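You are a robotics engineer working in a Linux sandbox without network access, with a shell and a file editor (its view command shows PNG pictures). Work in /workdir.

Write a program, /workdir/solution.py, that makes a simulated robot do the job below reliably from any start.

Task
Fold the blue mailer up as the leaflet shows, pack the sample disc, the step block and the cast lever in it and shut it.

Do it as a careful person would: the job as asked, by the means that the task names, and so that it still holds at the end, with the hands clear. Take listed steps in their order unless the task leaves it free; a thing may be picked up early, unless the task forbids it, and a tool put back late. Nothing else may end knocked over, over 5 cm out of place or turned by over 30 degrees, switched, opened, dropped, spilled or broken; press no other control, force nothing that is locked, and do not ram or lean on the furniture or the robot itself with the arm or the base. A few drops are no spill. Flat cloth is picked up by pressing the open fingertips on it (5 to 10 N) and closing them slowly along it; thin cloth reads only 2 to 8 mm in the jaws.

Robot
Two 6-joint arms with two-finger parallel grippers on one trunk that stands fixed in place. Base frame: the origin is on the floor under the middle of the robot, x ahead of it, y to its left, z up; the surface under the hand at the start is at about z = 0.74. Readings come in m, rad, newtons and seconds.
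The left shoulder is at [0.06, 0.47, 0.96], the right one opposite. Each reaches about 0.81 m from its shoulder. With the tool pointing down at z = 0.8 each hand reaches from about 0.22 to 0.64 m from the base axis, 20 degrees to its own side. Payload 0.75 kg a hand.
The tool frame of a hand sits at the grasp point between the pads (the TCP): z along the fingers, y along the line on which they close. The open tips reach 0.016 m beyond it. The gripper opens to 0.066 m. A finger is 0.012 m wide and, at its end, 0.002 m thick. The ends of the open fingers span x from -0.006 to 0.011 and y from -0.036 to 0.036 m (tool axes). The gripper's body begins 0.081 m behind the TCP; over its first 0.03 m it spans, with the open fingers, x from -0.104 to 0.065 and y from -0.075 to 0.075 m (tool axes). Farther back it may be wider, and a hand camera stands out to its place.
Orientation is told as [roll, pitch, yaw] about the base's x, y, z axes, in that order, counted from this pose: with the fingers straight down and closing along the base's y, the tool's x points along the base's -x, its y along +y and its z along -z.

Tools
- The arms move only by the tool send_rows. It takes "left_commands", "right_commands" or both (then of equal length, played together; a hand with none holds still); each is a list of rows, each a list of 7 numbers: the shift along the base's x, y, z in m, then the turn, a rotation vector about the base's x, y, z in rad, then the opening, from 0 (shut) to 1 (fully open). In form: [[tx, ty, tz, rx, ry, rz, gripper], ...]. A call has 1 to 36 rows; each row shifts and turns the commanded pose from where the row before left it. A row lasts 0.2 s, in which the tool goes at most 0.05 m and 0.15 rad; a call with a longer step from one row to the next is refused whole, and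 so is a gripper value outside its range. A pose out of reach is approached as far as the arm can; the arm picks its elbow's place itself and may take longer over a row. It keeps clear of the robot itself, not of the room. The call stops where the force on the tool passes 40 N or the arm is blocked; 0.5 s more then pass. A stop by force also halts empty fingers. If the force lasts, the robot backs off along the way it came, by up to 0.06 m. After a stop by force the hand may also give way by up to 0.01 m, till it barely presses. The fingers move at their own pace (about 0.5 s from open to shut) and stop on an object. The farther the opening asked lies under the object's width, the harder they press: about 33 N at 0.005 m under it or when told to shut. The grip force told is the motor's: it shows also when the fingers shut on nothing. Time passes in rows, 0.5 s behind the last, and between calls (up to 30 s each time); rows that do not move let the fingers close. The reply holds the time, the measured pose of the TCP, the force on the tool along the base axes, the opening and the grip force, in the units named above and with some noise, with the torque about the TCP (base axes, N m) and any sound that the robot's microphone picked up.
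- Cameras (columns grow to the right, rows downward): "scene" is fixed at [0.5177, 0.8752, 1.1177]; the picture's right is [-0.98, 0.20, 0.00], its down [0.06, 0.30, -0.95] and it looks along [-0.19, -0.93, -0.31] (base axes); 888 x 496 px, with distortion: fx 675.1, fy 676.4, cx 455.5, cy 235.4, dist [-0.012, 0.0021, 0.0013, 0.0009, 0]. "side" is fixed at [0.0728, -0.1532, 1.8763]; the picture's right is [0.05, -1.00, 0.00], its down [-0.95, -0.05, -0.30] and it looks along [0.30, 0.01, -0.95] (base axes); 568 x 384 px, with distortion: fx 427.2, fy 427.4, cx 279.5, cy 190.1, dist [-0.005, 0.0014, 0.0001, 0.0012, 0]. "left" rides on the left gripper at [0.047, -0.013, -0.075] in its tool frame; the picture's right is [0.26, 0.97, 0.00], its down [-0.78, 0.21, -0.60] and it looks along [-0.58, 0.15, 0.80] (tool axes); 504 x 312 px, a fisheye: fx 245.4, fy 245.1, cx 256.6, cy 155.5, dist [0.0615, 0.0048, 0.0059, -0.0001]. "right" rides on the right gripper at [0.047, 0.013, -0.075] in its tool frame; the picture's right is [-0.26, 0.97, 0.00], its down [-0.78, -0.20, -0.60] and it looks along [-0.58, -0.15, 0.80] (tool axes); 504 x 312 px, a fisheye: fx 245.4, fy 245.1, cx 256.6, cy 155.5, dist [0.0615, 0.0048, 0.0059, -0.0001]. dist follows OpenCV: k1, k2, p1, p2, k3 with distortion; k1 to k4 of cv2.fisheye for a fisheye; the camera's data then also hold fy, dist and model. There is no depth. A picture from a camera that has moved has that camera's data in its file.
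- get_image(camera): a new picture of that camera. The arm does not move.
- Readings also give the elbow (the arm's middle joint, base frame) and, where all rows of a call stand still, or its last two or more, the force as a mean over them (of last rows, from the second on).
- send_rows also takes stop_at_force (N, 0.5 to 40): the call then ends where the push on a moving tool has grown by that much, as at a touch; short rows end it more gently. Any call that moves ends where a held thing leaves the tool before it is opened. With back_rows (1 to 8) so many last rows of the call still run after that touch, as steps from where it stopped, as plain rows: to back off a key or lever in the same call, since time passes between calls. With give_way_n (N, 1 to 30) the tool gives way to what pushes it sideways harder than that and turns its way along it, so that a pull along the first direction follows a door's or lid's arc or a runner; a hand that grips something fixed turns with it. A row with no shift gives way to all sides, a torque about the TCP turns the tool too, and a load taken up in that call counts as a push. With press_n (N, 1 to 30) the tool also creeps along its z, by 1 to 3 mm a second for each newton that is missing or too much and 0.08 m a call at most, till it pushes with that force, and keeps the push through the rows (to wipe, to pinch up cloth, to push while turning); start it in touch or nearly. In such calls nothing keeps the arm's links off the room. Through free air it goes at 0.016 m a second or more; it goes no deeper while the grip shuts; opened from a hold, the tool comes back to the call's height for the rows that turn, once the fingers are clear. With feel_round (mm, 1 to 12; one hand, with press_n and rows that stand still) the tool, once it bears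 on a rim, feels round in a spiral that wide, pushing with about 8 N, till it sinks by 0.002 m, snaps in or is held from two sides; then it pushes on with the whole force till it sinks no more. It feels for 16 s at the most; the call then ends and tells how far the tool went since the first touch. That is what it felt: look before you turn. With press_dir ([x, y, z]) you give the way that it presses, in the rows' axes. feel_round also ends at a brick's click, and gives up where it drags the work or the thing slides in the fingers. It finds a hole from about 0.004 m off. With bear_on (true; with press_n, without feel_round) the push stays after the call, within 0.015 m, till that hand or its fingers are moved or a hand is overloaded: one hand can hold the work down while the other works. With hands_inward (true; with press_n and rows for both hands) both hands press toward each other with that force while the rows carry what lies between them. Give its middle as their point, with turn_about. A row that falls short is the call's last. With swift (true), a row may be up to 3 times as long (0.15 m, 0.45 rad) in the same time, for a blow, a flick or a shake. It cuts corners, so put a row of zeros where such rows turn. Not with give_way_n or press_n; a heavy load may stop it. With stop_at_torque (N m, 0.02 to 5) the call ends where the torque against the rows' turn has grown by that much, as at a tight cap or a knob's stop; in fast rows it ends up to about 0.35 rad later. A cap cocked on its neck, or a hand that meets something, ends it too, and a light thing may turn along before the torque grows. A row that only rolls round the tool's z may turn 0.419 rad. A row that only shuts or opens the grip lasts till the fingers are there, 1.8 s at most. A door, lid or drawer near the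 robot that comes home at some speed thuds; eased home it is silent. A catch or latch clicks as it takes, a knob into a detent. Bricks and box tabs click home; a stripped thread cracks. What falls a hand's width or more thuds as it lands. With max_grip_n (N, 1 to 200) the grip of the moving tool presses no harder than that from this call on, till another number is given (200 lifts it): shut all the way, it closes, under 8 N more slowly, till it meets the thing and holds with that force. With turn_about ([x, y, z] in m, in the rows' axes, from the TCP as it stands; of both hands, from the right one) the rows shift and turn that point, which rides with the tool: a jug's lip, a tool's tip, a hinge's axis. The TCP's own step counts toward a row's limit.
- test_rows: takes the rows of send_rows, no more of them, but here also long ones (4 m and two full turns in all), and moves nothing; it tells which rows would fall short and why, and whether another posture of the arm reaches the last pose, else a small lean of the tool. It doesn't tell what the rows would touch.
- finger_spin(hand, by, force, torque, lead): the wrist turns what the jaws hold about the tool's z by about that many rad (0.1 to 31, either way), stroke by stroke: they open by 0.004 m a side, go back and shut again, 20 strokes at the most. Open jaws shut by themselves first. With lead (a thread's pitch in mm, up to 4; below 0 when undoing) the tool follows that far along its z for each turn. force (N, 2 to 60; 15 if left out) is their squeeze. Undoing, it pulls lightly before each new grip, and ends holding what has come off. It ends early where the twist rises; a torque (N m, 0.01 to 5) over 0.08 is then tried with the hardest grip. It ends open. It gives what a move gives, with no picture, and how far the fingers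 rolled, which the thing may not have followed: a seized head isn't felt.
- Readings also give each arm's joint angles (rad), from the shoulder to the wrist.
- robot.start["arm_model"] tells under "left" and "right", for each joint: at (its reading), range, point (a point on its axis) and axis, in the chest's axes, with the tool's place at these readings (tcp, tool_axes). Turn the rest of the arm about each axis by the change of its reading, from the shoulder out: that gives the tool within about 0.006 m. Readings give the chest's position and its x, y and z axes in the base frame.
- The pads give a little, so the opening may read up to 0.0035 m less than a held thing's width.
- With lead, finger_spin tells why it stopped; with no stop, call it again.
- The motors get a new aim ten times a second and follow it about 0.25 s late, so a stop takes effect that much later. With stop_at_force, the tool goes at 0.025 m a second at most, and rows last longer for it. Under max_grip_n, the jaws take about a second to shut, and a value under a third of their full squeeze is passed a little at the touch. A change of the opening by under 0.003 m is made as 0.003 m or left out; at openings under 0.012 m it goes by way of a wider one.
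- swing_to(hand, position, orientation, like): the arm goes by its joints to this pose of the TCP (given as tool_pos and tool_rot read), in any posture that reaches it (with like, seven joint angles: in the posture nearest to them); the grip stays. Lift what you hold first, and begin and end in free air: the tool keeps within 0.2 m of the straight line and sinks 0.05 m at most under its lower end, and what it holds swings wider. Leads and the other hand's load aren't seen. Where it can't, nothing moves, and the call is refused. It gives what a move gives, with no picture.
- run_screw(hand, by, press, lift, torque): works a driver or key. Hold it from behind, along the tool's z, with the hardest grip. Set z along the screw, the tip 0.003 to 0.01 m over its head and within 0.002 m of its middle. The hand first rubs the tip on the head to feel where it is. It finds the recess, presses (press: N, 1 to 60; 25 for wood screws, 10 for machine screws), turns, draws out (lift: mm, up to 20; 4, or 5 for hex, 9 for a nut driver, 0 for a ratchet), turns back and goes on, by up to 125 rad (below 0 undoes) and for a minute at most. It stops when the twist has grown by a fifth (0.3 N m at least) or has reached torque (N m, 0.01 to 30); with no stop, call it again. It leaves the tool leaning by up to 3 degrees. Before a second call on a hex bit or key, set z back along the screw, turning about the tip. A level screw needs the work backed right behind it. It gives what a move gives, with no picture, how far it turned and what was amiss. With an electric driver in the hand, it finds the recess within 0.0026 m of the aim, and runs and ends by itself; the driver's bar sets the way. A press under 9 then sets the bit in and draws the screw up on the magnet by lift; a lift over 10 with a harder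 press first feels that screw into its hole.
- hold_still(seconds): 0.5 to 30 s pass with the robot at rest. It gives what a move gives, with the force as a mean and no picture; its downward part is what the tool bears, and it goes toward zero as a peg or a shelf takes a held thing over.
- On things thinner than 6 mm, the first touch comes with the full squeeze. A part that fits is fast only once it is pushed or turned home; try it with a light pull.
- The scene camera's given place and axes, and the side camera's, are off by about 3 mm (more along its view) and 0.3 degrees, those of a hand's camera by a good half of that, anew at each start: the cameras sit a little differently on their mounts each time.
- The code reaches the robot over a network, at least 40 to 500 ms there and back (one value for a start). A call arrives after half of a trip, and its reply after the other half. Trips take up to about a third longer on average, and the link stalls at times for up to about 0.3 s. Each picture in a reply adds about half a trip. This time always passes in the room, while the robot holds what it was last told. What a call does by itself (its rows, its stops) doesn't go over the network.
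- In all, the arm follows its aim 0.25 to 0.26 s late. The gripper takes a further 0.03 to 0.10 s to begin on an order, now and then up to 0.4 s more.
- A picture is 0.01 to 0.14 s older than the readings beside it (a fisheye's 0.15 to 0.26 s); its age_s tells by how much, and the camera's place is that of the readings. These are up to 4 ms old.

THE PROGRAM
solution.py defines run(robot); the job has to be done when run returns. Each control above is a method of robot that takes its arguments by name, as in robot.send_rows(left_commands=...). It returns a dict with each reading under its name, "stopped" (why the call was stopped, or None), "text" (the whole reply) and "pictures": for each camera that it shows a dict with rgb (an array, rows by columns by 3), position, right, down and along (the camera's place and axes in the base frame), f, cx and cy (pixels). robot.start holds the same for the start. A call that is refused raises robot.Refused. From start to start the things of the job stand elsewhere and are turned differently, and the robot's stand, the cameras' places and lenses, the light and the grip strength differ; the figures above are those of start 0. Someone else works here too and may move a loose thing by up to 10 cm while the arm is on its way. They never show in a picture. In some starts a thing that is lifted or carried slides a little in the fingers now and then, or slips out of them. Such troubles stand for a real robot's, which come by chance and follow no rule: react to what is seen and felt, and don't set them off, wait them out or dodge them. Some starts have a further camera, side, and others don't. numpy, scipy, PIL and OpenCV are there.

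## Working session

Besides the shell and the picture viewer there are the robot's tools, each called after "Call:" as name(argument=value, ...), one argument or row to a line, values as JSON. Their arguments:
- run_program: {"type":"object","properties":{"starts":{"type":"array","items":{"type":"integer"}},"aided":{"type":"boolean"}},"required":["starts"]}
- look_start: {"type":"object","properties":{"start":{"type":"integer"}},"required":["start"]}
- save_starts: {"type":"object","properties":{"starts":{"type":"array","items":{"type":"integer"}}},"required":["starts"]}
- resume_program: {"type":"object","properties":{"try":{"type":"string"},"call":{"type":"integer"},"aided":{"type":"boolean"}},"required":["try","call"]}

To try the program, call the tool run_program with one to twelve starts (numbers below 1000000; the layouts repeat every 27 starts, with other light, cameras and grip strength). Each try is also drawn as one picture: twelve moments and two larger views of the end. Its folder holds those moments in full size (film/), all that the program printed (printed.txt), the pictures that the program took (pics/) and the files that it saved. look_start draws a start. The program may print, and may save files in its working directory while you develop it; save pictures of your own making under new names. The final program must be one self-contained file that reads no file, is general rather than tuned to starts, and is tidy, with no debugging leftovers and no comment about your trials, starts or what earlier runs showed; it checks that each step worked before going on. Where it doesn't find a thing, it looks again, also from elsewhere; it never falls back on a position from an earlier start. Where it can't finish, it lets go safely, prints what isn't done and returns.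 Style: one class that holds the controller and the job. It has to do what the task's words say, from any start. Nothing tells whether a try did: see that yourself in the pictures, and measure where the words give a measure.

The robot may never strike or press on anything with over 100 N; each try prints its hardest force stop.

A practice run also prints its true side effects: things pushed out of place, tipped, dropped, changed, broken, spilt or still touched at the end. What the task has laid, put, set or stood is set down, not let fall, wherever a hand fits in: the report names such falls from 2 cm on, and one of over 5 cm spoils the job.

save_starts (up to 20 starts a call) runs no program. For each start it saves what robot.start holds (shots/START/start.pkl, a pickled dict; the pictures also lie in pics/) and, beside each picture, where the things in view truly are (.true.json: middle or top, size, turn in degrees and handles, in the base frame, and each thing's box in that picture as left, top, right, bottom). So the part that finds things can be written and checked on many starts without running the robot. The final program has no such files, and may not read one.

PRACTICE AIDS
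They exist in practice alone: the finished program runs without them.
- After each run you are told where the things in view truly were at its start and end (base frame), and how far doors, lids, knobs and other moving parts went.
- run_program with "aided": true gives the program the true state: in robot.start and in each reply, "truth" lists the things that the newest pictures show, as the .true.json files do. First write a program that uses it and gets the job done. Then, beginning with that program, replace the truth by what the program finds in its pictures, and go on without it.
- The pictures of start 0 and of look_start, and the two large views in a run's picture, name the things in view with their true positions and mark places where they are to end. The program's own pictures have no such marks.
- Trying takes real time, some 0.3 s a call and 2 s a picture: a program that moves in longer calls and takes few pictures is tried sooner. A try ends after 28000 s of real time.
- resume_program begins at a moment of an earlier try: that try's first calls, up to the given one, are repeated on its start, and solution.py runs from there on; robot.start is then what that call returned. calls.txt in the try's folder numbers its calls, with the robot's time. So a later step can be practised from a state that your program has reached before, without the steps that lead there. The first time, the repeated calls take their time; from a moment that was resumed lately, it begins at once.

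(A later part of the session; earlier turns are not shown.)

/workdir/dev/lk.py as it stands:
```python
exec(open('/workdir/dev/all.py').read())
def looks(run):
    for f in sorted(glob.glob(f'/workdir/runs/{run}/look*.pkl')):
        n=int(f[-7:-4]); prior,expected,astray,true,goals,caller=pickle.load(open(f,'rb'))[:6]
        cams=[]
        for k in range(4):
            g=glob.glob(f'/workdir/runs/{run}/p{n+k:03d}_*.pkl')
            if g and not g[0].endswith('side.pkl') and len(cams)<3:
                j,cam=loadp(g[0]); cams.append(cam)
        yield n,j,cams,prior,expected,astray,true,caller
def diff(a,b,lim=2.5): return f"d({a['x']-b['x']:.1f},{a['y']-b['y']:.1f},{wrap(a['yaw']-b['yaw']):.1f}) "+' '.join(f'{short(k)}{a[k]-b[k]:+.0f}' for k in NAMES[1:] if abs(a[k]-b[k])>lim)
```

```bash
cd /workdir; cat src/10_geom.py src/20_model.py
```

```text
"""Fold the blue mailer, pack three parts in it and shut it.

Lengths are in mm and angles in degrees; only the calls to the robot use m and rad.
Box frame: origin under the middle of the base panel, x toward the lid, y to the left, z up.
A hand pose is [x, y, z, lean_x, lean_y, spin, opening, fx, fy, fz]: the point between the
fingertips, the lean of the fingers from straight down, the heading of the gripper's bulky side,
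the opening, and the force in N with which the fingertips are to push there.
"""
import re
from contextlib import suppress
from itertools import permutations
from types import SimpleNamespace

import cv2
import numpy as np
from scipy.spatial.transform import Rotation

HANDS = ("left", "right")
CAMERAS = ("left", "right", "scene")
SIDE = {"left": 1, "right": -1}
OTHER = {"left": "right", "right": "left"}
TABLE = 740.0
JAWS = 66.0
TIP = np.array([4.0, 0.0, 16.0])
TOOL_DOWN = np.diag([-1.0, 1.0, -1.0])
DEAD_BAND = np.array([0.12, 0.62, 0.33, 0.15, 0.25, 0.12])
STIFFNESS = np.array([1190.0, 3900.0, 3700.0, 850.0, 2100.0, 500.0])  # N mm per degree
UP = np.array([0.0, 0.0, 1.0])
PLACE = ("x", "y", "yaw")
WIDTHS = {"disc": 48.6, "block": 29.2, "lever": 30.2}
STATIONS = {"walls": (380, 45, 85), "left": (345, 15, -15), "right": (342, -20, 15), "lid": (330, -50, 12)}
SLOTS = {"disc": (-16, 0), "block": (6, 48), "lever": (6, -50)}


def sin(a):
    return np.sin(np.radians(a))


def cos(a):
    return np.cos(np.radians(a))


def heading(v):
    return float(np.degrees(np.arctan2(v[1], v[0])))


def wrap(a, middle=0.0, period=360.0):
    return (a - middle + period / 2) % period - period / 2 + middle


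def unit(v):
    return np.asarray(v, float) / np.linalg.norm(v)


def turn(v):
    """Rotation matrix of a rotation vector in degrees."""
    return cv2.Rodrigues(np.radians(np.asarray(v, float)))[0]


def turn_of(R):
    return Rotation.from_matrix(R).as_rotvec(degrees=True)


# ---------------------------------------------------------------------------------- arms

def hand_pose(x, y, z, lean_x=0.0, lean_y=0.0, spin=0.0, opening=0.0, force=(0, 0, 0)):
    return np.array([x, y, z, lean_x, lean_y, spin, opening, *force], float)


def changed(pose, shift=(0, 0, 0), opening=None, force=(0, 0, 0)):
    return hand_pose(*pose[:3] + shift, *pose[3:6], pose[6] if opening is None else opening, force)


def attitude(pose):
    return turn([pose[4], -pose[3], 0]) @ turn(UP * pose[5]) @ TOOL_DOWN


def pose_of(hand, tip, R, opening):
    z = R[:, 2]
    lean = z[:2] * np.degrees(np.arccos(np.clip(-z[2], -1, 1))) / (np.hypot(*z[:2]) + 1e-9)
    spin = heading(turn([-lean[1], lean[0], 0]) @ -R[:, 0])
    return unwound(hand, hand_pose(*tip, *lean, spin, opening))


def joint_axes(hand, tip, R):
    """Axis and a point on it for the six joints, from the shoulder out."""
    shoulder = np.array([60.0, 470.0 * SIDE[hand], 960.0])
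    wrist = tip - R @ (TIP + [0, 0, 200])
    span = wrist - shoulder
    reach = np.linalg.norm(span)
    out = unit([span[0], span[1], 0])
    rise = np.arcsin(span[2] / reach) + np.arccos(min(1.0, (reach ** 2 + 306 ** 2 - 300 ** 2) / (612 * reach)))
    elbow = shoulder + 306 * (out * np.cos(rise) + UP * np.sin(rise))
    across, forearm = np.cross(UP, out), unit(wrist - elbow)
    return [(UP, shoulder), (across, shoulder), (across, elbow), (forearm, wrist),
            (unit(np.cross(forearm, R[:, 2])), wrist), (R[:, 2], wrist)]


def arm_span(hand, pose):
    """The distance from the shoulder to the wrist."""
    axes = joint_axes(hand, pose[:3], attitude(pose))
    return np.linalg.norm(axes[3][1] - axes[0][1])


def unwound(hand, pose):
    """The pose with the whole turns of its spin chosen as the wrist's last joint needs them."""
    R = attitude(pose)
    axes = [axis for axis, _ in joint_axes(hand, pose[:3], R)]
    roll = np.degrees(np.arctan2(np.cross(axes[4], R[:, 1]) @ axes[5], axes[4] @ R[:, 1]))
    return np.r_[pose[:5], wrap(pose[5], heading(axes[1]) - 90 - roll), pose[6:]]


def true_frame(hand, tip, R, offsets):
    """Where a hand that reads (tip, R) is, given the errors of its joint readings."""
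    for (axis, point), offset in reversed(list(zip(joint_axes(hand, tip, R), offsets))):
        Q = turn(axis * offset)
        tip, R = point + Q @ (tip - point), Q @ R
    return tip, R


def read_frame(hand, tip, R, offsets):
    """The inverse of true_frame."""
    p, Q = tip, R
    for _ in range(4):
        p1, Q1 = true_frame(hand, p, Q, offsets)
        p, Q = p + tip - p1, R @ Q1.T @ Q
    return p, Q


# ------------------------------------------------------------------------------- cameras

def make_camera(data):
    u, _, v = np.linalg.svd(np.stack([data["right"], data["down"], data["along"]], 1))
    smooth = cv2.GaussianBlur(np.asarray(data["rgb"], np.float32), (0, 0), 0.7)
    light, tint = smooth.mean(-1), smooth[..., 2] - smooth[..., 0]
    warmth = -tint / (3 * light + 20)
    blue = warmth / (np.percentile(warmth[warmth < -0.11], 40) if (warmth < -0.11).sum() > 50 else -0.2)
    dark = (light < 0.4 * np.percentile(light, 90)) & (np.abs(blue) < 0.4)
    votes = cv2.resize(np.where(blue > 0.5, 1, dark - 1.0).astype(np.float32), None, fx=0.5, fy=0.5, interpolation=cv2.INTER_AREA)
    return SimpleNamespace(p=np.array(data["position"]) * 1000, R=u @ v, light=light, tint=tint, warmth=warmth, blue=blue,
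                           votes=votes, dark=dark.astype(np.float32), fisheye=data.get("model") == "fisheye",
                           f=np.array([data["f"], data.get("fy", data["f"])]),
                           c=np.array([data["cx"], data["cy"]]), k=np.array(data.get("dist", [0.0] * 5), float))


def shifted(cam, twist):
    """The camera moved by twist: a shift, and a turn about its pivot."""
    Q = turn(twist[3:])
    return SimpleNamespace(**{**vars(cam), "R": Q @ cam.R, "p": cam.pivot + Q @ (cam.p - cam.pivot) + twist[:3]})


def project(cam, points):
    q, k = (points - cam.p) @ cam.R, cam.k
    if cam.fisheye:
        r = np.hypot(q[..., :1], q[..., 1:2]) + 1e-9
        t = np.arctan2(r, q[..., 2:])
        return cam.c + cam.f * q[..., :2] * t * np.polyval([*k[3::-1], 1], t * t) / r
    a, b = np.moveaxis(q[..., :2] / np.maximum(q[..., 2:], 1.0), -1, 0)
    r2 = np.minimum(a * a + b * b, 2.0)
    g = np.polyval([k[4], k[1], k[0], 1], r2)
    return cam.c + cam.f * np.stack([a * g + 2 * k[2] * a * b + k[3] * (r2 + 2 * a * a),
                                     b * g + k[2] * (r2 + 2 * b * b) + 2 * k[3] * a * b], -1)


def rays(cam, pixels):
    m = (np.asarray(pixels, float) - cam.c) / cam.f
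    if cam.fisheye:
        d = np.linalg.norm(m, axis=1, keepdims=True) + 1e-9
        t = d
        for _ in range(10):
            t = d / np.polyval([*cam.k[3::-1], 1], t * t)
        return np.c_[np.sin(t) * m / d, np.cos(t)] @ cam.R.T
    q = np.c_[cv2.undistortPoints(m[:, None], np.eye(3), cam.k)[:, 0], np.ones(len(m))]
    return q / np.linalg.norm(q, axis=1, keepdims=True) @ cam.R.T


def sample(image, pixels, outside=None):
    q = pixels.astype(np.float32)
    border = dict(borderMode=cv2.BORDER_REPLICATE) if outside is None else dict(borderValue=outside)
    return cv2.remap(image, q[..., 0], q[..., 1], cv2.INTER_LINEAR, **border)


# -------------------------------------------------------------------------------- mailer

HALF = 1.4


def mailer_panels():
    """For each panel of the flat blank: its parent, a point and the axis of its crease, its outline."""
    table = {
        "base": (None, (0, 0), (0, 0), [(-61.5, -98.3), (61.5, -98.3), (61.5, 98.3), (-61.5, 98.3)]),
        "front": ("base", (-61.5, 0), (0, 1), [(-61.5, -95), (-61.5, 95), (-130.7, 95), (-130.7, -95)]),
        "back": ("base", (61.5, 0), (0, -1), [(61.5, -95), (130.7, -95), (130.7, 95), (61.5, 95)]),
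        "lid": ("back", (130.7, 0), (0, -1), [(130.7, -87.2), (250.4, -87.2), (250.4, 87.2), (130.7, 87.2)]),
        "tuck": ("lid", (250.4, 0), (0, -1), [(250.4, -82.5), (291, -82.5), (302, -79.5), (310, -71.5), (313, -60.5),
                                              (313, 60.5), (310, 71.5), (302, 79.5), (291, 82.5), (250.4, 82.5)])}
    ear = [(65, 95), (128.5, 95), (126, 128.5), (112.5, 152.5), (68, 152.5), (65, 149)]
    for hand, s in SIDE.items():
        for name, parent, y, outline in (
                ("outer", "base", 98.3, [(-63, 98.3), (63, 98.3), (63, 167.2), (-63, 167.2)]),
                ("top", hand + " outer", 167.2, [(-58.5, 167.2), (58.5, 167.2), (58.5, 174.1), (-58.5, 174.1)]),
                ("inner", hand + " top", 174.1, [(-58.5, 174.1), (58.5, 174.1), (55.7, 242), (-55.7, 242)]),
                ("back ear", "back", 95, ear),
                ("front ear", "front", 95, [(-a, b) for a, b in ear]),
                ("wing", "lid", 87.2, [(134.5, 87.2), (243.5, 87.2), (222.5, 147), (184.5, 147), (165, 132),
                                       (152, 119), (143, 108), (137, 97)])):
            table[f"{hand} {name}"] = (parent, (0, s * y), (s, 0), [(a, s * b) for a, b in outline])
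    panels = {}
    for name, (parent, point, axis, outline) in table.items():
        corners = np.array(outline, float)
        if cv2.contourArea(corners.astype(np.float32), True) < 0:
            corners = corners[::-1]
        panels[name] = SimpleNamespace(parent=parent, point=np.array([*point, 0.0]), axis=np.array([*axis, 0.0]),
                                       corners=corners, chain=[name] + (panels[parent].chain if parent else []))
    return panels


def edge_samples(step, phase):
    """Points along all panel edges: panel index, place and direction on the flat blank."""
    rows = []
    for i, panel in enumerate(PANELS.values()):
        for a, b in zip(panel.corners, np.roll(panel.corners, -1, 0)):
            n = max(1, int(np.linalg.norm(b - a) / step))
            rows += [(i, *(a + (b - a) * (j + phase) / n), 0, *unit(b - a), 0) for j in range(n)]
    rows = np.array(rows)
    return rows[:, 0].astype(int), rows[:, 1:4], rows[:, 4:]


PANELS = mailer_panels()
NAMES = list(PANELS)
EDGE_PANEL, EDGE_POINT, EDGE_WAY = edge_samples(5.0, 0.5)
RIM_PANEL, RIM_POINT, _ = edge_samples(35.0, 0.0)


def panel_frames(box):
    """Rotations and shifts that take points of the flat blank to the room, one for each panel."""
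    Rs, ts = [turn(UP * box["yaw"])], [np.array([box["x"], box["y"], TABLE + HALF])]
    for name in NAMES[1:]:
        panel = PANELS[name]
        R, t = Rs[NAMES.index(panel.parent)], ts[NAMES.index(panel.parent)]
        Q = turn(panel.axis * box[name])
        Rs.append(R @ Q)
        ts.append(t + R @ (panel.point - Q @ panel.point))
    return np.array(Rs), np.array(ts)


def first_hit(frames, origin, directions, grow=0.0):
    """Distance to the first panel on each ray, and that panel's index or -1."""
    depth, who = np.full(len(directions), np.inf), np.full(len(directions), -1)
    for i, (R, t, panel) in enumerate(zip(*frames, PANELS.values())):
        a, d = R.T @ (origin - t), directions @ R
        s = (np.sign(a[2]) * HALF - a[2]) / np.where(np.abs(d[:, 2]) < 1e-9, 1e-9, d[:, 2])
        edges = np.roll(panel.corners, -1, 0) - panel.corners
        normals = edges[:, ::-1] * [1, -1] / np.linalg.norm(edges, axis=1, keepdims=True)
        beyond = (a[:2] + s[:, None] * d[:, :2]) @ normals.T - (panel.corners * normals).sum(1)
        hit = (s > 0) & (s < depth) & (beyond.max(1) < grow)
        depth[hit], who[hit] = s[hit], i
    return depth, who


def visible_edges(frames, cam, only=None):
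    """The points of the mailer's outline, or of one panel's edges, that the camera sees, with pixels and normals."""
    Rs, ts = frames
    facing = np.sign(np.einsum("nj,nj->n", Rs[:, :, 2], cam.p - ts))[EDGE_PANEL, None]
    points = np.einsum("nij,nj->ni", Rs[EDGE_PANEL], EDGE_POINT + facing * HALF * UP) + ts[EDGE_PANEL]
    pixels = project(cam, points)
    way = project(cam, points + np.einsum("nij,nj->ni", Rs[EDGE_PANEL], EDGE_WAY)) - pixels
    normals = way[:, ::-1] * [-1, 1] * facing / (np.linalg.norm(way, axis=1, keepdims=True) + 1e-9)
    keep = (pixels > 3).all(1) & (pixels < np.array(cam.light.shape[::-1]) - 4).all(1) & ((points - cam.p) @ cam.R[:, 2] > 10)
    if only:
        keep &= EDGE_PANEL == NAMES.index(only)
    edges = SimpleNamespace(panel=EDGE_PANEL[keep], points=points[keep], pixels=pixels[keep], normals=normals[keep])
    if not keep.any():
        return None
    distance = np.linalg.norm(edges.points - cam.p, axis=1)
    seen = first_hit(frames, cam.p, (edges.points - cam.p) / distance[:, None])[0] > distance - 4
    if not only:
        seen &= first_hit(frames, cam.p, rays(cam, edges.pixels - 2 * edges.normals))[1] >= 0
        seen &= first_hit(frames, cam.p, rays(cam, edges.pixels + 3 * edges.normals), 1.5)[1] < 0
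    return SimpleNamespace(**{k: v[seen] for k, v in vars(edges).items()}) if seen.any() else None


def ear_angle(box, name, cams):
    """The angle of an ear that stands in front of blue card, found by its pale cut edge; None if none is seen."""
    def pale(angle, cam):
        edges = visible_edges(panel_frames({**box, name: angle}), cam, name)
        if edges is None:
            return 0.0
        blue = sample(cam.blue, edges.pixels[:, None] + np.arange(-3.0, 3.1)[None, :, None] * edges.normals[:, None])
        beside = np.minimum(blue[:, 0], blue[:, -1])
        return (np.clip((beside - blue[:, 2:-2].min(1)) / 0.3, 0, 1) * (beside > 0.5) * (edges.points[:, 2] > TABLE + 8)).sum()

    angles = np.arange(30.0, 150.0, 3.0)
    scores = np.array([sum(pale(angle, cam) for cam in cams) for angle in angles])
    print('   ear', scores.round().astype(int)[::2])  #D
    return float(angles[scores.argmax()]) if scores.max() > np.median(scores) + 4 else None


def edge_offsets(cam, edges, reach):
    """How far along its normal each edge point is from the nearest rim of blue card; nan where there is none."""
    steps = np.arange(-reach - 5, reach + 5.1)
    lines = edges.pixels[:, None] + steps[None, :, None] * edges.normals[:, None]
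    blue, tint, dark = (sample(image, lines) for image in (cam.blue, cam.tint, cam.dark))
    k = np.arange(4, len(steps) - 6)
    rim = ((blue[:, k] >= 0.5) & (blue[:, k + 1] < 0.5) & (blue[:, k - 2] > 0.6) & (blue[:, k + 3] < 0.35)
           & (dark[:, k + 4] + dark[:, k + 6] < 1.2))
    contrast = np.maximum(tint[:, k - 2] - tint[:, k + 3], 1e-3)
    width = sum(np.clip((tint[:, k + i] - tint[:, k + 3]) / contrast, 0, 1) for i in (-1, 0, 1, 2))
    offsets = np.where(rim, steps[k] - 1.5 + width, 1e9)
    nearest = offsets[np.arange(len(offsets)), np.abs(offsets).argmin(1)]
    middle = len(steps) // 2
    return np.where(nearest < 1e8, nearest, np.nan), (dark[:, middle - 2] < 0.5) & (dark[:, middle + 4] < 0.5)


def fit_mailer(box, free, cams, shared=(), reaches=(20, 12, 8, 5, 3, 3)):
    """Fit the mailer's outline to pictures.

    free gives the spread of each quantity of box that may change, shared the spread of unknowns that move
    the cameras through each camera's matrix `lever`. Each camera may also move by its own `slack`.
    """
    keys, n = list(free), len(free) + len(shared)
    spread = np.concatenate([list(free.values()), shared] + [cam.slack for cam in cams])
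    x = np.zeros(len(spread))
    for reach in reaches:
        now = {**box, **{k: box[k] + d for k, d in zip(keys, x * spread)}}
        frames = Rs, ts = panel_frames(now)
        rows, misses, expected = [np.zeros((0, len(x)))], [np.zeros(0)], 0
        for j, cam in enumerate(cams):
            lever = np.zeros((6, len(x)))
            lever[:, n + 6 * j:n + 6 * j + 6] = np.eye(6)
            if len(shared):
                lever[:, len(keys):n] = cam.lever
            cam = shifted(cam, lever @ (x * spread))
            edges = visible_edges(frames, cam)
            if edges is None:
                continue
            miss, clear = edge_offsets(cam, edges, reach)
            expected += clear.sum()
            slope = np.stack([((project(cam, edges.points + e) - edges.pixels) * edges.normals).sum(1)
                              for e in np.eye(3) * 0.1], 1) * 10
            J = -np.c_[slope, np.radians(np.cross(edges.points - cam.pivot, slope))] @ lever
            for i, key in enumerate(keys):
                if key in ("x", "y"):
                    J[:, i] = slope[:, "xy".index(key)]
                elif key == "yaw":
                    J[:, i] = np.radians(np.cross(edges.points - ts[0], slope)[:, 2])
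                else:
                    m, panel = NAMES.index(key), PANELS[key]
                    carried = np.array([key in p.chain for p in PANELS.values()])[edges.panel]
                    arm = edges.points - Rs[m] @ panel.point - ts[m]
                    J[:, i] = np.radians(np.cross(arm, slope) @ Rs[m] @ panel.axis) * carried
            rows.append(J[np.isfinite(miss)] * spread)
            misses.append(miss[np.isfinite(miss)])
        J, miss, step, scale = np.concatenate(rows), np.concatenate(misses), np.zeros(len(x)), max(reach / 4, 0.8)
        for _ in range(6):
            weight = 1 / (1 + ((miss - J @ step) / scale) ** 2) / (3 * scale) ** 2
            H = J.T @ (J * weight[:, None]) + np.eye(len(x))
            step = np.linalg.solve(H, J.T @ (weight * miss) - x)
        x += step
    good = int((np.abs(miss - J @ step) < 1.5).sum())
    return SimpleNamespace(box={**box, **{k: float(box[k] + d) for k, d in zip(keys, x * spread)}},
                           shared=(x * spread)[len(keys):n], good=good, share=good / max(expected, 1),
                           doubt=dict(zip(keys, np.sqrt(np.diag(np.linalg.inv(H))) * spread)))


def overlap(box, cams):
    """How many more pixels of blue card than of anything else the mailer would cover."""
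    Rs, ts = panel_frames(box)
    points = np.einsum("nij,nj->ni", Rs[RIM_PANEL], RIM_POINT) + ts[RIM_PANEL]
    total = 0.0
    for cam in cams:
        pixels = np.round(np.clip(project(cam, points), -3000, 3000) * 8 - 4).astype(np.int32)
        mask = np.zeros(cam.votes.shape, np.uint8)
        for i in range(len(NAMES)):
            cv2.fillPoly(mask, [pixels[RIM_PANEL == i]], 1, shift=4)
        total += cv2.mean(cam.votes, mask)[0] * cv2.countNonZero(mask)
    return total


def scan_mailer(guess, free, cams):
    """Move the quantities named in free, one at a time, to where the mailer covers the blue pixels best."""
    ways = [{key: 1} for key in free]
    ways += [{key: 1, PANELS[key].parent: -1} for key in ("lid", "tuck") if key in free and PANELS[key].parent in free]

    def score(box):
        return overlap(box, cams) - 20 * sum(np.log1p(((box[key] - guess[key]) / spread) ** 2) for key, spread in free.items())

    best, top = guess, score(guess)
    for steps in ((0.5, 1, 1.6, 2.3, 3, 4, 5), (0.3, 0.7, 1.2, 2), (0.15, 0.4, 0.8)):
        for way in ways:
            start, spread = best, min(free[key] for key in way)
            for step in np.r_[steps, np.negative(steps)] * spread:
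                box = {**start, **{key: start[key] + sign * step for key, sign in way.items()}}
                value = score(box) if all(-100 < box[key] < 175 for key in way if key in PANELS) else -np.inf
                if value > top:
                    best, top = box, value
    return best


def table_map(cam, z, step):
    """A grid over the table at height z, and its pixels."""
    x, y = np.meshgrid(np.arange(60, 780, step), np.arange(-600, 600, step), indexing="ij")
    points = np.stack([x, y, np.full_like(x, z)], -1).astype(float)
    pixels = project(cam, points)
    pixels[(points - cam.p) @ cam.R[:, 2] < 10] = -9
    return points, pixels


def search_blank(cams, step=5):
    """Place and heading of the flat blank, by sliding its shape over a top view of all that is blue."""
    votes = 0
    for cam in cams:
        points, pixels = table_map(cam, TABLE + 2 * HALF, step)
        votes = votes + sample(np.where(cam.blue > 0.5, 1, cam.dark - 1).astype(np.float32), pixels, 0)
    size = 330 // step
    votes = cv2.copyMakeBorder(votes, *[size] * 4, cv2.BORDER_CONSTANT, value=0)
    best = (-np.inf,)
    for yaw in range(-180, 180, 3):
        shape = np.zeros((2 * size + 1,) * 2, np.float32)
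        for panel in PANELS.values():
            corners = (panel.corners @ turn(UP * yaw)[:2, :2].T)[:, ::-1] / step + size
            cv2.fillConvexPoly(shape, np.round(corners * 16).astype(np.int32), 1.0, shift=4)
        _, score, _, (j, i) = cv2.minMaxLoc(cv2.matchTemplate(votes, shape, cv2.TM_CCORR))
        best = max(best, (score, *points[i, j, :2], yaw))
    return {**dict.fromkeys(NAMES[1:], 0.0), **dict(zip(("x", "y", "yaw"), map(float, best[1:])))}
```

```bash
cd /workdir; cat src/25_parts.py src/40_steps.py src/55_pack.py src/dev.py; cat full.sh mk.sh s.sh f.sh l.sh; cat dev/ed.py
```

```text
# --------------------------------------------------------------------------------- parts

OUTLINES = {"disc": [(25 * cos(a), 25 * sin(a)) for a in range(0, 360, 15)],
            "block": [(-41, -15), (41, -15), (41, 15), (-41, 15)],
            "lever": [(-36, -11), (-31, -17.5), (31, -13), (36, -8), (36, 8), (31, 13), (-31, 17.5), (-36, 11)]}


def part_votes(cam, pixels):
    """At the pixels: 1 for a grey part or its yellow label, -1 for table or card, 0 for the dark robot."""
    seen, lit = sample(cam.warmth, pixels, 9), cam.light > 0.45 * np.percentile(cam.light, 90)
    bright = seen[sample(lit.astype(np.float32), pixels, 0) > 0.9]
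    table = max(np.arange(0.045, 0.16, 0.004),
                key=lambda level: (abs(bright - level) < 0.012).sum() + 0.2 * (abs(seen - level + 0.29) < 0.02).sum())
    warmth, square = cam.warmth - table, np.ones((3, 3))
    grey = (-0.16 < warmth) & (warmth < -0.045)
    dark = cv2.dilate((grey & ~lit).astype(np.uint8), square)
    label = cv2.dilate((warmth > 0.08).astype(np.uint8), square, iterations=2)
    return sample(np.where(dark, 0, np.where(grey | label, 1, -1)).astype(np.float32), pixels, 0)


def search_parts(cams, names, wanted, step=2):
    """Fit the parts to a top view of the table where wanted(points) holds: name -> (score, x, y, heading of its length)."""
    total, weight, size = 0, 1e-6, 56 // step
    for cam in cams:
        points, pixels = table_map(cam, TABLE + 9, step)
        votes = part_votes(cam, pixels)
        trust = ((cam.p[2] - TABLE) * 100 / ((points - cam.p) ** 2).sum(-1)) ** 2
        total, weight = total + votes * trust, weight + abs(votes) * trust
    view = cv2.copyMakeBorder((total / weight).astype(np.float32), *[size] * 4, cv2.BORDER_CONSTANT, value=0)
    scores, axes, allowed = {}, {}, wanted(points)
    for name in names:
        headings, maps = np.arange(0, {"disc": 1, "block": 180, "lever": 360}[name], 5), []
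        for axis in headings:
            corners = (np.array(OUTLINES[name]) @ turn(UP * axis)[:2, :2].T)[:, ::-1] / step + size
            inside = cv2.fillConvexPoly(np.zeros((2 * size + 1,) * 2, np.float32), np.round(corners * 16).astype(np.int32), 1, shift=4)
            ring = inside - cv2.dilate(inside, cv2.getStructuringElement(cv2.MORPH_ELLIPSE, (24 // step + 1,) * 2))
            a, b = (cv2.matchTemplate(view, shape / abs(shape).sum(), cv2.TM_CCORR) for shape in (inside, ring))
            maps.append(np.maximum(a, 0) * np.maximum(b, 0) * allowed)
        scores[name], axes[name] = np.sqrt(np.max(maps, 0)), headings[np.argmax(maps, 0)]

    def assign(order):
        found, free = {}, np.ones(points.shape[:2])
        for name in order:
            at = np.unravel_index((scores[name] * free).argmax(), free.shape)
            found[name] = (float(scores[name][at]), *points[at][:2], float(axes[name][at]))
            free *= np.linalg.norm(points - points[at], axis=-1) > 28
        return found

    DBG[:] = [view[size:-size, size:-size]]  #D
    return max(map(assign, permutations(names)), key=lambda found: sum(place[0] ** 2 for place in found.values()))


    # --------------------------------------------------------------------------- setting up

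    def home(self, hand):
        """Out of the way, with the hand's camera on the middle of the table."""
        return hand_pose(330, 340 * SIDE[hand], 950, 0, -18 * SIDE[hand], -100 * SIDE[hand], JAWS)

    def go_home(self, *hands):
        self.move({hand: [self.home(hand)] for hand in hands})
        for hand in hands:
            self.restart(hand, JAWS)
            self.go(hand, self.home(hand))

    def let_go(self):
        """Set down what is carried, open the jaws a little, back the hands out along their fingers and take them home."""
        hand, self.laden = self.laden, None
        if hand and self.width(hand) > 15:
            self.land(hand, limit=120, step=5)
        for hand in HANDS:
            self.restart(hand, min(JAWS, self.width(hand) + 12))
        self.move({hand: [self.goal[hand]] for hand in HANDS}, rest=2, max_grip_n=200)
        self.move({hand: [self.by(hand, attitude(self.goal[hand])[:, 2] * -40)] for hand in HANDS}, speed=100)
        self.release(*HANDS)

    def survey(self):
        """Find the blank, and calibrate the arms and cameras on it."""
        for errors in (*self.offsets.values(), *self.mounts.values()):
            errors[:] = 0
        for hand in HANDS:
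            self.restart(hand, JAWS)
        self.go_home(*HANDS)
        pictures = [self.picture(name) for name in CAMERAS]
        self.box = search_blank(pictures)
        self.calibrate(pictures[-1:], (12, 8, 5, 3))
        middle = self.room("left", 60, 0, 0)
        x, y = np.clip(middle[0], 330, 390), np.clip(middle[1], -60, 60)
        for hand, s in SIDE.items():
            for dx, dy, z, tilt, spin in ((20, 110, 110, 0, -150), (0, 190, 70, 35, -140), (0, 90, 110, 0, -90),
                                          (0, 170, 70, 30, -90), (-30, 80, 100, 0, 0), (0, 190, 70, 50, 0)):
                self.go(hand, hand_pose(x + dx, y + s * dy, TABLE + z, 0, -s * tilt, s * spin, JAWS), rest=1)
                pictures.append(self.picture(hand))
            self.go_home(hand)
        self.calibrate(pictures, (30, 24, 16, 12, 8, 5))
        fit = self.calibrate(pictures, (8, 5, 3, 3))
        print('survey', fit.good, round(fit.share, 2), boxtext(self.box), self.offsets); self.angles()  #D
        if fit.share < 0.75:
            raise Trouble("the pictures of the blank do not agree")

    def drag(self, x, y, yaw):
        """Slide the flat blank to a new place under the fingertips of both hands."""
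        start = np.array([self.box[key] for key in PLACE])
        step = np.array([x, y, yaw]) - start

        def place(hand, share):
            bearing = 70 * SIDE[hand] + (share - 0.5) * step[2]
            return start[:2] + share * step[:2] + 120 * np.array([cos(bearing), sin(bearing)])

        def at(hand, share, height, press=0.0):
            friction = 0.55 * press * unit(place(hand, share + 0.01) - place(hand, share)) * (share > 0)
            return hand_pose(*place(hand, share), TABLE + height, -6, -18 * SIDE[hand], -15 * SIDE[hand], 0, (*friction, -press))

        self.move({hand: [at(hand, 0, 70), at(hand, 0, 12)] for hand in HANDS})
        self.settle(*HANDS)
        self.move({hand: [at(hand, 0, 1), at(hand, 0, 1, 8)] for hand in HANDS}, speed=60)
        self.move({hand: [at(hand, share, 1, 8) for share in (0, 0, 0, *np.linspace(0, 1.04, 9))] for hand in HANDS},
                  speed=60, press_n=8, press_dir=[0, 0, -1])
        self.show('left'); self.show('right')  #D
        self.release(*HANDS)
        self.look_at_blank()

    def place_blank(self):
        """Turn the blank's lid to the left, where both hands reach its front and back walls."""
        x, y, yaw = STATIONS["walls"]
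        self.look_at_blank()
        for _ in range(9):
            self.box["yaw"] = wrap(self.box["yaw"], yaw - 60)
            rest = yaw - self.box["yaw"]
            if abs(rest) < 5 and np.hypot(x - self.box["x"], y - self.box["y"]) < 14:
                return
            most = 62 if self.box["x"] > 305 and abs(self.box["y"] - 50) < 120 else 28
            if abs(rest) > 36:
                self.drag(330, 80, self.box["yaw"] + np.clip(rest - 24 * np.sign(rest), -most, most))
            else:
                self.drag(x, y, yaw)
        raise Trouble("the blank could not be slid into place")

    # ---------------------------------------------------------------------------- packing

    def over_base(self, points, margin):
        places = (points[..., :2] - [self.box["x"], self.box["y"]]) @ turn(UP * self.box["yaw"])[:2, :2]
        return (np.abs(places) < PANELS["base"].corners.max(0) + margin).all(-1)

    def find_parts(self):
        """Look over the table for the parts that are not packed, from more and more places until all are seen."""
        names, cams = [name for name in SLOTS if name not in self.packed], []

        def on_table(points):
            return ~(self.over_base(points, 10) & bool(self.locked)) & (points[..., 0] > 180) & (np.abs(points[..., 1]) < 570)

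        for views in (((0, -10), (0, -50)), ((-20, 10), (-15, -90)), ((10, 25), (10, -30))):
            for lean, spin in views:
                self.move({hand: [hand_pose(300, 330 * s, 1000, lean, 0, spin * s, JAWS)] for hand, s in SIDE.items()}, rest=1)
                cams += [self.placed(self.picture(hand)) for hand in HANDS]
            found = search_parts(cams + [self.placed(self.picture("scene"))], names, on_table)
            print('found', partstext(self, found))  #D
            missing = [name for name in names if found[name][0] < 0.6]
            if not missing:
                self.parts.update({name: found[name][1:] for name in names})
                return
        raise Trouble(f"the {missing[0]} is not to be seen on the table")

    def spy(self, hand, name):
        """Measure a part's place from close by; where it is gone, search the table and tell so."""
        others = [place[:2] for other, place in self.parts.items() if other != name]

        def near(points):
            distances = [np.linalg.norm(points[..., :2] - place, axis=-1) for place in [self.parts[name][:2]] + others]
            return (distances[0] < 110) & np.all(np.greater(distances[1:], 25), 0)

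        score, *place = search_parts([self.placed(self.picture(hand))], [name], near)[name]
        print('spy', partstext(self, {name: (score, *place)}))  #D
        if score > 0.65:
            self.parts[name] = tuple(place)
        else:
            self.find_parts()
        return score > 0.65

    def over_part(self, hand, place, height, opening, aslant=0.0):
        """The jaws across a part at place (x, y, heading of its length)."""
        x, y, axis = place
        lean = turn(UP * axis)[:2, :2] @ [-8.0, aslant]
        return unwound(hand, hand_pose(x, y, TABLE + height, *lean, axis, opening))

    def grasp_place(self, hand, name, x, y, axis):
        """The place with the heading that keeps the gripper's bulky side over the middle of the table."""
        arm = heading([x - 60, y - 470 * SIDE[hand]])
        return x, y, min(axis + np.arange(0, 360, 15 if name == "disc" else 180),
                         key=lambda a: abs(x + 106 * cos(a) - 400) + 20 * max(0, abs(wrap(a - arm)) - 155))

    def draw_near(self, hand, name):
        """Slide a part that lies too far off to be gripped nearer, under the fingertips."""
        x, y, _ = self.parts[name]
        s, arm = SIDE[hand], heading([x - 60, y - 470 * SIDE[hand]])
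        at = lambda x, y, height, opening=0.0, force=0.0: hand_pose(
            x, y, TABLE + height, 38 * cos(arm), 38 * sin(arm), arm, opening, UP * -force)
        self.go(hand, at(x - 55 * cos(arm), y - 55 * sin(arm), 90, JAWS), rest=1)
        if not self.spy(hand, name):
            return
        x, y, _ = self.parts[name]
        self.go(hand, at(x, y, 50), at(x, y, 25))
        self.settle(hand)
        self.land(hand)
        way = unit([460 - x, 370 * s - y])
        goal = (x, y) + way * (np.hypot(x - 60, y - 470 * s) - 530)
        height = self.goal[hand][2] - TABLE
        self.go(hand, at(x, y, height, 0, 7), at(*goal, height, 0, 7), speed=70)
        self.show(hand, 'drawn')  #D
        self.go(hand, at(*goal, 60), at(*goal, 90, JAWS))
        self.restart(hand, JAWS)
        self.parts[name] = (*goal, self.parts[name][2])

    def pick(self, name):
        """Grip a part and lift it off the table; gives the hand that holds it."""
        for _ in range(8):
            x, y, _ = seen = self.parts[name]
            hand = "left" if y > -40 else "right"
            place = self.grasp_place(hand, name, *seen)
            view = changed(self.over_part(hand, place, 90, JAWS), turn(UP * place[2]) @ [-15, 0, 0])
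            if arm_span(hand, view) > 595:
                self.draw_near(hand, name)
                continue
            self.go(hand, view, rest=1)
            if not self.spy(hand, name) or np.hypot(*np.subtract(self.parts[name], seen)[:2]) > 20:
                continue
            place = (*self.parts[name][:2], place[2] if name == "disc" else wrap(self.parts[name][2], place[2], 180))
            opening = JAWS if name == "disc" else 56.0
            self.go(hand, self.over_part(hand, place, 60, opening), self.over_part(hand, place, 28, opening))
            self.settle(hand)
            self.go(hand, self.over_part(hand, place, 3, opening), speed=80)
            self.go(hand, self.by(hand, 0, 0), rest=3)
            self.show(hand, name)  #D
            if abs(self.width(hand) - WIDTHS[name]) < 6:
                self.laden = hand
                del self.parts[name]
                self.go(hand, self.by(hand, UP * 29), speed=100)
                return hand
            self.go(hand, *[self.by(hand, 0, JAWS)] * 3, self.by(hand, UP * 87, JAWS))
        raise Trouble(f"the {name} could not be gripped")

    def set_down(self, hand):
        self.settle(hand)
        self.land(hand)
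        self.show(hand, 'set')  #D
        self.laden = None
        self.go(hand, self.by(hand, 0, self.width(hand) + 9), rest=2)
        self.go(hand, self.by(hand, UP * 100))

    def park(self, name):
        """Put a part at the side of the table, clear of the folding."""
        hand = self.pick(name)
        others = [place[:2] for other, place in self.parts.items() if other != name]
        x = max((430, 330, 530), key=lambda x: min(110, *(np.hypot(x - a, 440 * SIDE[hand] - b) for a, b in others)))
        place = (x, 440 * SIDE[hand], 0.0)
        self.go(hand, self.over_part(hand, place, 32, 0), self.over_part(hand, place, 14, 0), speed=150)
        self.set_down(hand)
        self.parts[name] = place

    def over_slot(self, hand, name, height, opening=0.0, aside=0.0):
        """The jaws over a part's place in the box, or beside the box."""
        x, y = SLOTS[name]
        place = (*self.room(hand, x - 20 * aside, y + aside * (210 * SIDE[hand] - y), 0)[:2], self.box["yaw"] + 180)
        return self.over_part(hand, place, height, opening, -4 * np.sign(y))

    def stow(self, name):
        """Take a part into the box; the hand turns while its body is well away from the lid."""
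        hand = self.pick(name)
        s, (x, y) = SIDE[hand], self.goal[hand][:2]
        clear = self.box["y"] + 330 * s
        self.go(hand, self.by(hand, [0, s * max(0, s * (clear - y)), 0]),
                self.over_part(hand, (min(x, 330), clear, self.box["yaw"] + 180), 32, 0), self.over_slot(hand, name, 32, 0, 1), speed=150)
        self.settle(hand)
        self.go(hand, self.over_slot(hand, name, 96, 0, 0.85), self.over_slot(hand, name, 96), self.over_slot(hand, name, 20), speed=150)
        self.set_down(hand)
        return hand

    def in_box(self, hand, name):
        """How well a picture from above shows the part in the box, from 0 to 1."""
        self.go(hand, self.over_slot(hand, name, 108, JAWS), rest=2)
        found = search_parts([self.placed(self.picture(hand))], self.packed + [name], lambda points: self.over_base(points, -12))
        print('in box', partstext(self, found))  #D
        self.go(hand, self.over_slot(hand, name, 108, JAWS, 1.2))
        self.go_home(*HANDS)
        return found[name][0]

    def clear_table(self):
        self.find_parts()
        for name in sorted(SLOTS, key=lambda name: -abs(self.parts[name][1])):
            x, y, _ = self.parts[name]
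            if abs(y) < 425 or x > 545:
                self.park(name)
                self.go_home(*HANDS)

    def pack(self, name):
        """Put a part in the box, and see that it lies there."""
        self.bring("lid", 20)
        if name not in self.parts:
            return self.trace(name)
        before = self.room("left", 0, 0, 0)[:2]
        score = self.in_box(self.stow(name), name)
        self.look()
        trueparts(self)  #D
        if score > 0.55 and np.linalg.norm(self.room("left", 0, 0, 0)[:2] - before) < 15:
            self.packed.append(name)

    def trace(self, name):
        """Find out where a part has got to that was picked up: on the table or in the box."""
        try:
            self.find_parts()
        except Trouble:
            hand = "left" if SLOTS[name][1] >= 0 else "right"
            self.go(hand, self.over_slot(hand, name, 108, JAWS, 1.2))
            if self.in_box(hand, name) < 0.3:
                raise
            self.packed.append(name)

    def pack_parts(self):
        for name in SLOTS:
            self.until(lambda: name in self.packed, f"the {name} is not in the box", self.pack, name)

# ======================================================================== development only
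import pickle, os, sys, time, re
np.set_printoptions(precision=1, suppress=True, linewidth=200)
def print(*a, _p=print, **k):
    if os.path.basename(sys.argv[0]) in ('d.py', 'a.py', 'b.py', 'c.py', '-', '-c'): return _p(*a, **k)
    with open('log.txt', 'a') as f: _p(*a, file=f)
DBG = []
TRUE = {'front': 'front wall', 'back': 'back wall', 'lid': 'lid', 'tuck': 'tuck flap'}
for _h in HANDS:
    TRUE.update({f'{_h} {a}': f'{_h} {b}' for a, b in (('outer', 'outer wall'), ('top', 'wall top'), ('inner', 'inner wall'), ('back ear', 'back ear'), ('front ear', 'front ear'), ('wing', 'lid wing'))})
def short(k): return k if ' ' not in k else ''.join(w[0] for w in k.split()).upper()
def truebox(T, old=None, since=-1):
    m = T['blue mailer']; st = dict(old or dict.fromkeys(NAMES[1:], 0.)); st.update(x=m['centre'][0]*1000, y=m['centre'][1]*1000, yaw=wrap(m['yaw']+90.))
    for k, n in TRUE.items():
        if n in T and T[n].get('n', 0) >= since: st[k] = T[n]['now']
    return st
def boxtext(b): return re.sub(r'([LR])O=(89|9[01]) .T=[89]. .I=(9.|10.)( .BE=90)?( .FE=90)?', r'\1+', f"({b['x']:.0f},{b['y']:.0f},{b['yaw']:.1f}) " + ' '.join(f'{short(k)}={b[k]:.0f}' for k in NAMES[1:] if abs(b[k]) > 1.4))
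class Dev(Job):
    def __init__(s, robot, resume=None):
        s.n = 0; s.truth = {}; s.log = {}; s.mem = {}; s.heard = ''; s.laden = False
        if resume:
            st = pickle.load(open(f'/workdir/runs/{resume[0]}/state.pkl', 'rb'))
            s.__dict__.update(pickle.loads(st[resume[1]])); s.robot = robot; s.log = {k: v for k, v in st.items() if k <= s.n}
            s.__dict__.setdefault('bent', {k for k in NAMES[1:] if abs(s.box[k]) > 8}); s.__dict__.pop('span', None); s.mem = {}
            s.goal = {h: np.r_[g, 0, 0, 0][:10] for h, g in s.goal.items()}
            old = {h: s.read(h)[0] for h in HANDS}; s.reading.update({k: v for k, v in robot.start.items() if k != 'pictures'}); s.note(robot.start)
            print('resumed; hands differ by', *[s.read(h)[0] - old[h] for h in HANDS])
        else:
            Job.__init__(s, robot); s.note(robot.start); s.cams = list(robot.start['pictures'])
    def note(s, r):
        for t in r.get('truth', []): s.truth[t['name'].replace('blue mailer ', '')] = dict(t, n=s.n)
        s.reading.pop('truth', None)
    def save(s):
        s.log[s.n] = pickle.dumps({k: v for k, v in s.__dict__.items() if k not in ('robot', 'log', 'views', 'rgb')}); pickle.dump(s.log, open('state.pkl', 'wb'))
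    def call(s, name, **kw):
        r = Job.call(s, name, **kw); s.n += 1; s.note(r); s.save()
        if name == 'get_image': s.rgb = np.asarray(r['pictures'][kw['camera']]['rgb'])
        if name != 'get_image':
            extra = [l for l in r['text'].split('\n') if not l.startswith(('t:', 'left_', 'right_', 'chest', 'left joints', 'right joints', 'stops so far', 'truth'))]
            if extra: print('   #', s.n, [e[:200] for e in extra])
        return r
    def picture(s, name):
        cam = Job.picture(s, name); cv2.imwrite(f'p{s.n:03d}_{name}.png', s.rgb[..., ::-1])
        pickle.dump(({k: v for k, v in vars(cam).items() if k in ('p', 'R', 'fisheye', 'f', 'c', 'k', 'name', 'hand')}, s.offsets, s.mounts, s.box, s.truth, s.reading), open(f'p{s.n:03d}_{name}.pkl', 'wb'))
        return cam
    def move(s, *a, **k):
        r = Job.move(s, *a, **k); s.save(); return r
    def mark(s, tag):
        s.save(); print('==== MARK', tag, s.n, 't', s.reading['t'])
    def snap(s, *names): return [s.picture(n) for n in names if n in s.cams]
    def logged(s, f, *a, **k):
        n = s.n; prior = dict(s.box)
        try: f(s, *a, **k)
        finally:
            if 'blue mailer' in s.truth:
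                t = truebox(s.truth, s.box, n + 1); b = s.box
                d = f"d({b['x']-t['x']:.1f},{b['y']-t['y']:.1f},{wrap(b['yaw']-t['yaw']):.1f}) " + ' '.join(f'{short(k)}={t[k]:.0f}' for k in NAMES[1:] if abs(b[k] - t[k]) > 4.5)
            else: t = s.box; d = ''
            pickle.dump(({**prior, **(dict(a[0]) if a else {})}, dict(a[0]) if a else {}, a[1] if len(a) > 1 else 6, t, s.goal, sys._getframe(2).f_code.co_name, list(s.locked), set(s.bent), a[2:]), open(f'look{n + 1:03d}.pkl', 'wb'))
            print(f'{n + 1:3d} look', boxtext(s.box), f'[{s.fit.good} {s.fit.share:.2f} x{s.fits}]', d); s.save()
    def look(s, *a): s.logged(Job.look, *a)
    def look_at_blank(s): s.logged(Job.look_at_blank)
    span = (0, 99); patience = 4
    def stages(s): return Job.stages(s)[s.span[0]:s.span[1]]
    def trouble(s, name):
        s.mem[name] = s.mem.get(name, 0) + 1; print('==== TROUBLE', s.n); s.save(); return s.mem[name] >= s.patience
    def cheat(s): s.box = truebox(s.truth, s.box)
    def show(s, h, tag=''):
        p = s.pose(h); print(f'{s.n:3d} {tag} {h[0]} at', s.local(p) if s.box else p[:3], 'err', turn(UP * -s.box['yaw']) @ (p - s.goal[h])[:3], 'F', turn(UP * -s.box['yaw']) @ -s.force(h), f'w {s.width(h):.1f}')
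    def angles(s, tag=''):
        if 'blue mailer' in s.truth: print(f'{s.n:3d} {tag} TRUE', boxtext(truebox(s.truth, None, s.n - 1)), 'tilt', s.truth['blue mailer']['tilt'])
def qof(h,p,R):
    A=joint_axes(h,p,R); S,E,W=A[0][1],A[2][1],A[3][1]; n,f,m,z=A[1][0],A[3][0],A[4][0],A[5][0]; u=np.degrees(np.arccos((E-S)[2]/306))*np.sign((E-S)[:2]@(W-S)[:2])
    return np.array([heading(W-S),u,-np.degrees(np.arcsin(f[2]))-u,np.degrees(np.arctan2(np.cross(n,m)@f,n@m)),np.degrees(np.arccos(f@z)),np.degrees(np.arctan2(np.cross(m,R[:,1])@z,m@R[:,1]))])
def tabtext(j, h):
    if f'{h} inner wall' not in j.truth: return ''
    d = lambda a: np.array([cos(a), sin(a)]); o, t, i = [j.truth[f'{h} {k}']['now'] for k in ('outer wall', 'wall top', 'inner wall')]
    q = np.array([98.3, 1.4]) + 68.9 * d(o) + 6.9 * d(o + t) + 70 * d(o + t + i); return f'{o} {t} {i} tab {q[0]:.2f} {q[1]:.2f}'
PART = {'disc': 'sample disc', 'block': 'step block', 'lever': 'cast lever'}
def trueparts(j):
    print('true parts', {k: (j.local([*np.array(t['centre'][:2]) * 1000, 0])[:2].round(0).tolist(), round(wrap(t['yaw'] - j.box['yaw'], 0, 180)), t['tilt']) for k, n in PART.items() for t in [j.truth.get(n)] if t})
def partstext(j, found):
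    o = f'{j.n}'
    for k, (sc, x, y, a) in found.items():
        t = j.truth.get(PART[k]); o += f' | {k} {sc:.2f} ({x:.0f},{y:.0f},{a:.0f})' + (f" d({x-t['centre'][0]*1000:.0f},{y-t['centre'][1]*1000:.0f},{wrap(a-t['yaw'],0,180) if k!='disc' else 0:.0f})" if t else '')
    return o
#!/bin/bash
# full.sh [first stage] [last stage, exclusive] [resume run] [call]
R=${3:+,('$3',$4)}
/workdir/mk.sh <<EOF
def run(robot):
    j=Dev(robot$R); j.span=(${1:-0},${2:-99})
    try: j.run()
    except Exception:
        import traceback; print(traceback.format_exc())
EOF
#!/bin/bash
cat /workdir/src/[0-9]*.py /workdir/src/dev.py - > /workdir/solution.py
python3 -m py_compile /workdir/solution.py
#!/bin/bash
# s.sh run: one summary for each start of a run
for d in /workdir/runs/$1_*; do echo "== $(basename $d)"; [ -f $d/log.txt ] || continue
grep -B1 -E "==== TROUBLE" $d/log.txt | grep -v "^--" | sed -E "s/\(the readings.*//; s/; the commanded.*//" | tr '\n' ' ' | sed 's/==== TROUBLE \([0-9]*\) /@\1\n/g' | cut -c1-150
grep -E "^Not done|Traceback|Error" $d/log.txt | cut -c1-120
grep -c "out of reach" $d/log.txt | sed 's/^0$//; s/^\([0-9]\)/reach x\1/' | grep .
grep -E " look " $d/log.txt | tail -1 | sed -E 's/L\+ R\+/++/; s/front=(89|9[01]) back=(89|9[01]) //' | cut -c1-170
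done
#!/bin/bash
# f.sh run from-pattern [lines]: condensed log
/workdir/l.sh $1 "$2" 999 | grep -v -e "^ slip" -e " table r" -e " ear \[" -e "^grip" -e " ear angle" | sed -E 's/L\+ R\+/++/; s/front=(89|9[01]) back=(89|9[01]) //; s/LO=90 LT=[78]. LI=(9.|10.) LBE=90 LFE=90/L+/; s/RO=90 RT=[78]. RI=(9.|10.) RBE=90 RFE=90/R+/' | cut -c1-${4:-160} | head -${3:-100}
#!/bin/bash
# l.sh run_start from-pattern [lines]
cut -c1-200 /workdir/runs/$1/log.txt | sed -E "s/ tilt 0$//; s/\(the readings are from after the stop\); the commanded pose is now the measured one//; s/ +/ /g; s/\[ /[/g" | awk -v p="${2:-.}" 'f||$0~p{f=1;print}' | grep -v "^GAVE UP" | head -${3:-200}
def sub(p,a,b,n=1):
    p='/workdir/src/'+p; s=open(p).read(); assert a in s,(p,a); open(p,'w').write(s.replace(a,b,n))
def between(p,a,b,new):
    p='/workdir/src/'+p; s=open(p).read(); i=s.index(a); k=s.index(b,i) if b else len(s); open(p,'w').write(s[:i]+new+s[k:])
```

```bash
cd /workdir; cat dev/ev.py; ls tries | tail -20; ls
```

```text
exec(open('/workdir/dev/lk.py').read())
import io, contextlib
class Off(Job):
    def __init__(s):
        s.offsets={h:np.zeros(6) for h in HANDS}; s.mounts={n:np.zeros(6) for n in CAMERAS}; s.goal={h:s.home(h) for h in HANDS}; s.locked=[]; s.queue=[]; s.bent=set(); s.n=0
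    def picture(s,name):
        c=s.queue.pop(0); assert c.name==name,(c.name,name); return c
    def go_home(s,*a): pass
    def restart(s,*a): pass
    def go(s,*a,**k): pass
    def angles(s,*a): pass
def surveyed(run):
    fs=[f for f in sorted(glob.glob(f'/workdir/runs/{run}/p[0-9]*.pkl')) if 'side' not in f][:15]
    L=[loadp(f) for f in fs]; o=Off(); o.queue=[c for _,c in L]
    with contextlib.redirect_stdout(io.StringIO()): o.survey()
    return o,truebox(L[2][0].truth)
def evaluate(run,only=None,verbose=True):
    o,t=surveyed(run); print(run,'survey',diff(o.box,t)); out=[]
    for n,j,cams,prior,expected,astray,true,caller in looks(run):
        if only and not only(n,caller): continue
        o.queue=list(cams); o.box=dict(prior); rec=pickle.load(open(f'/workdir/runs/{run}/look{n:03d}.pkl','rb'))
        o.locked=rec[6] if len(rec)>6 else []
        o.bent=set(rec[7]); more=rec[8]
        try:
            if caller in('drag','place_blank'): o.look_at_blank()
            else: o.look(expected,astray,*more)
            txt=diff(o.box,true,4)
        except Trouble as e: txt=str(e)
        if verbose: print(f'  {n} {caller[:12]} v{len(getattr(o,"views",[]))} {o.fit.good} {o.fit.share:.2f}',txt)
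        out.append((n,caller,dict(o.box),true))
    return out
__pycache__
dev
f.sh
full.sh
l.sh
mk.sh
mont.py
p.sh
pics
runs
s.sh
shots
solution.py
src
src_bak1
src_bak2
src_bak3
src_bak4
start0
t1.py
vls: cannot access 'tries': No such file or directory
```

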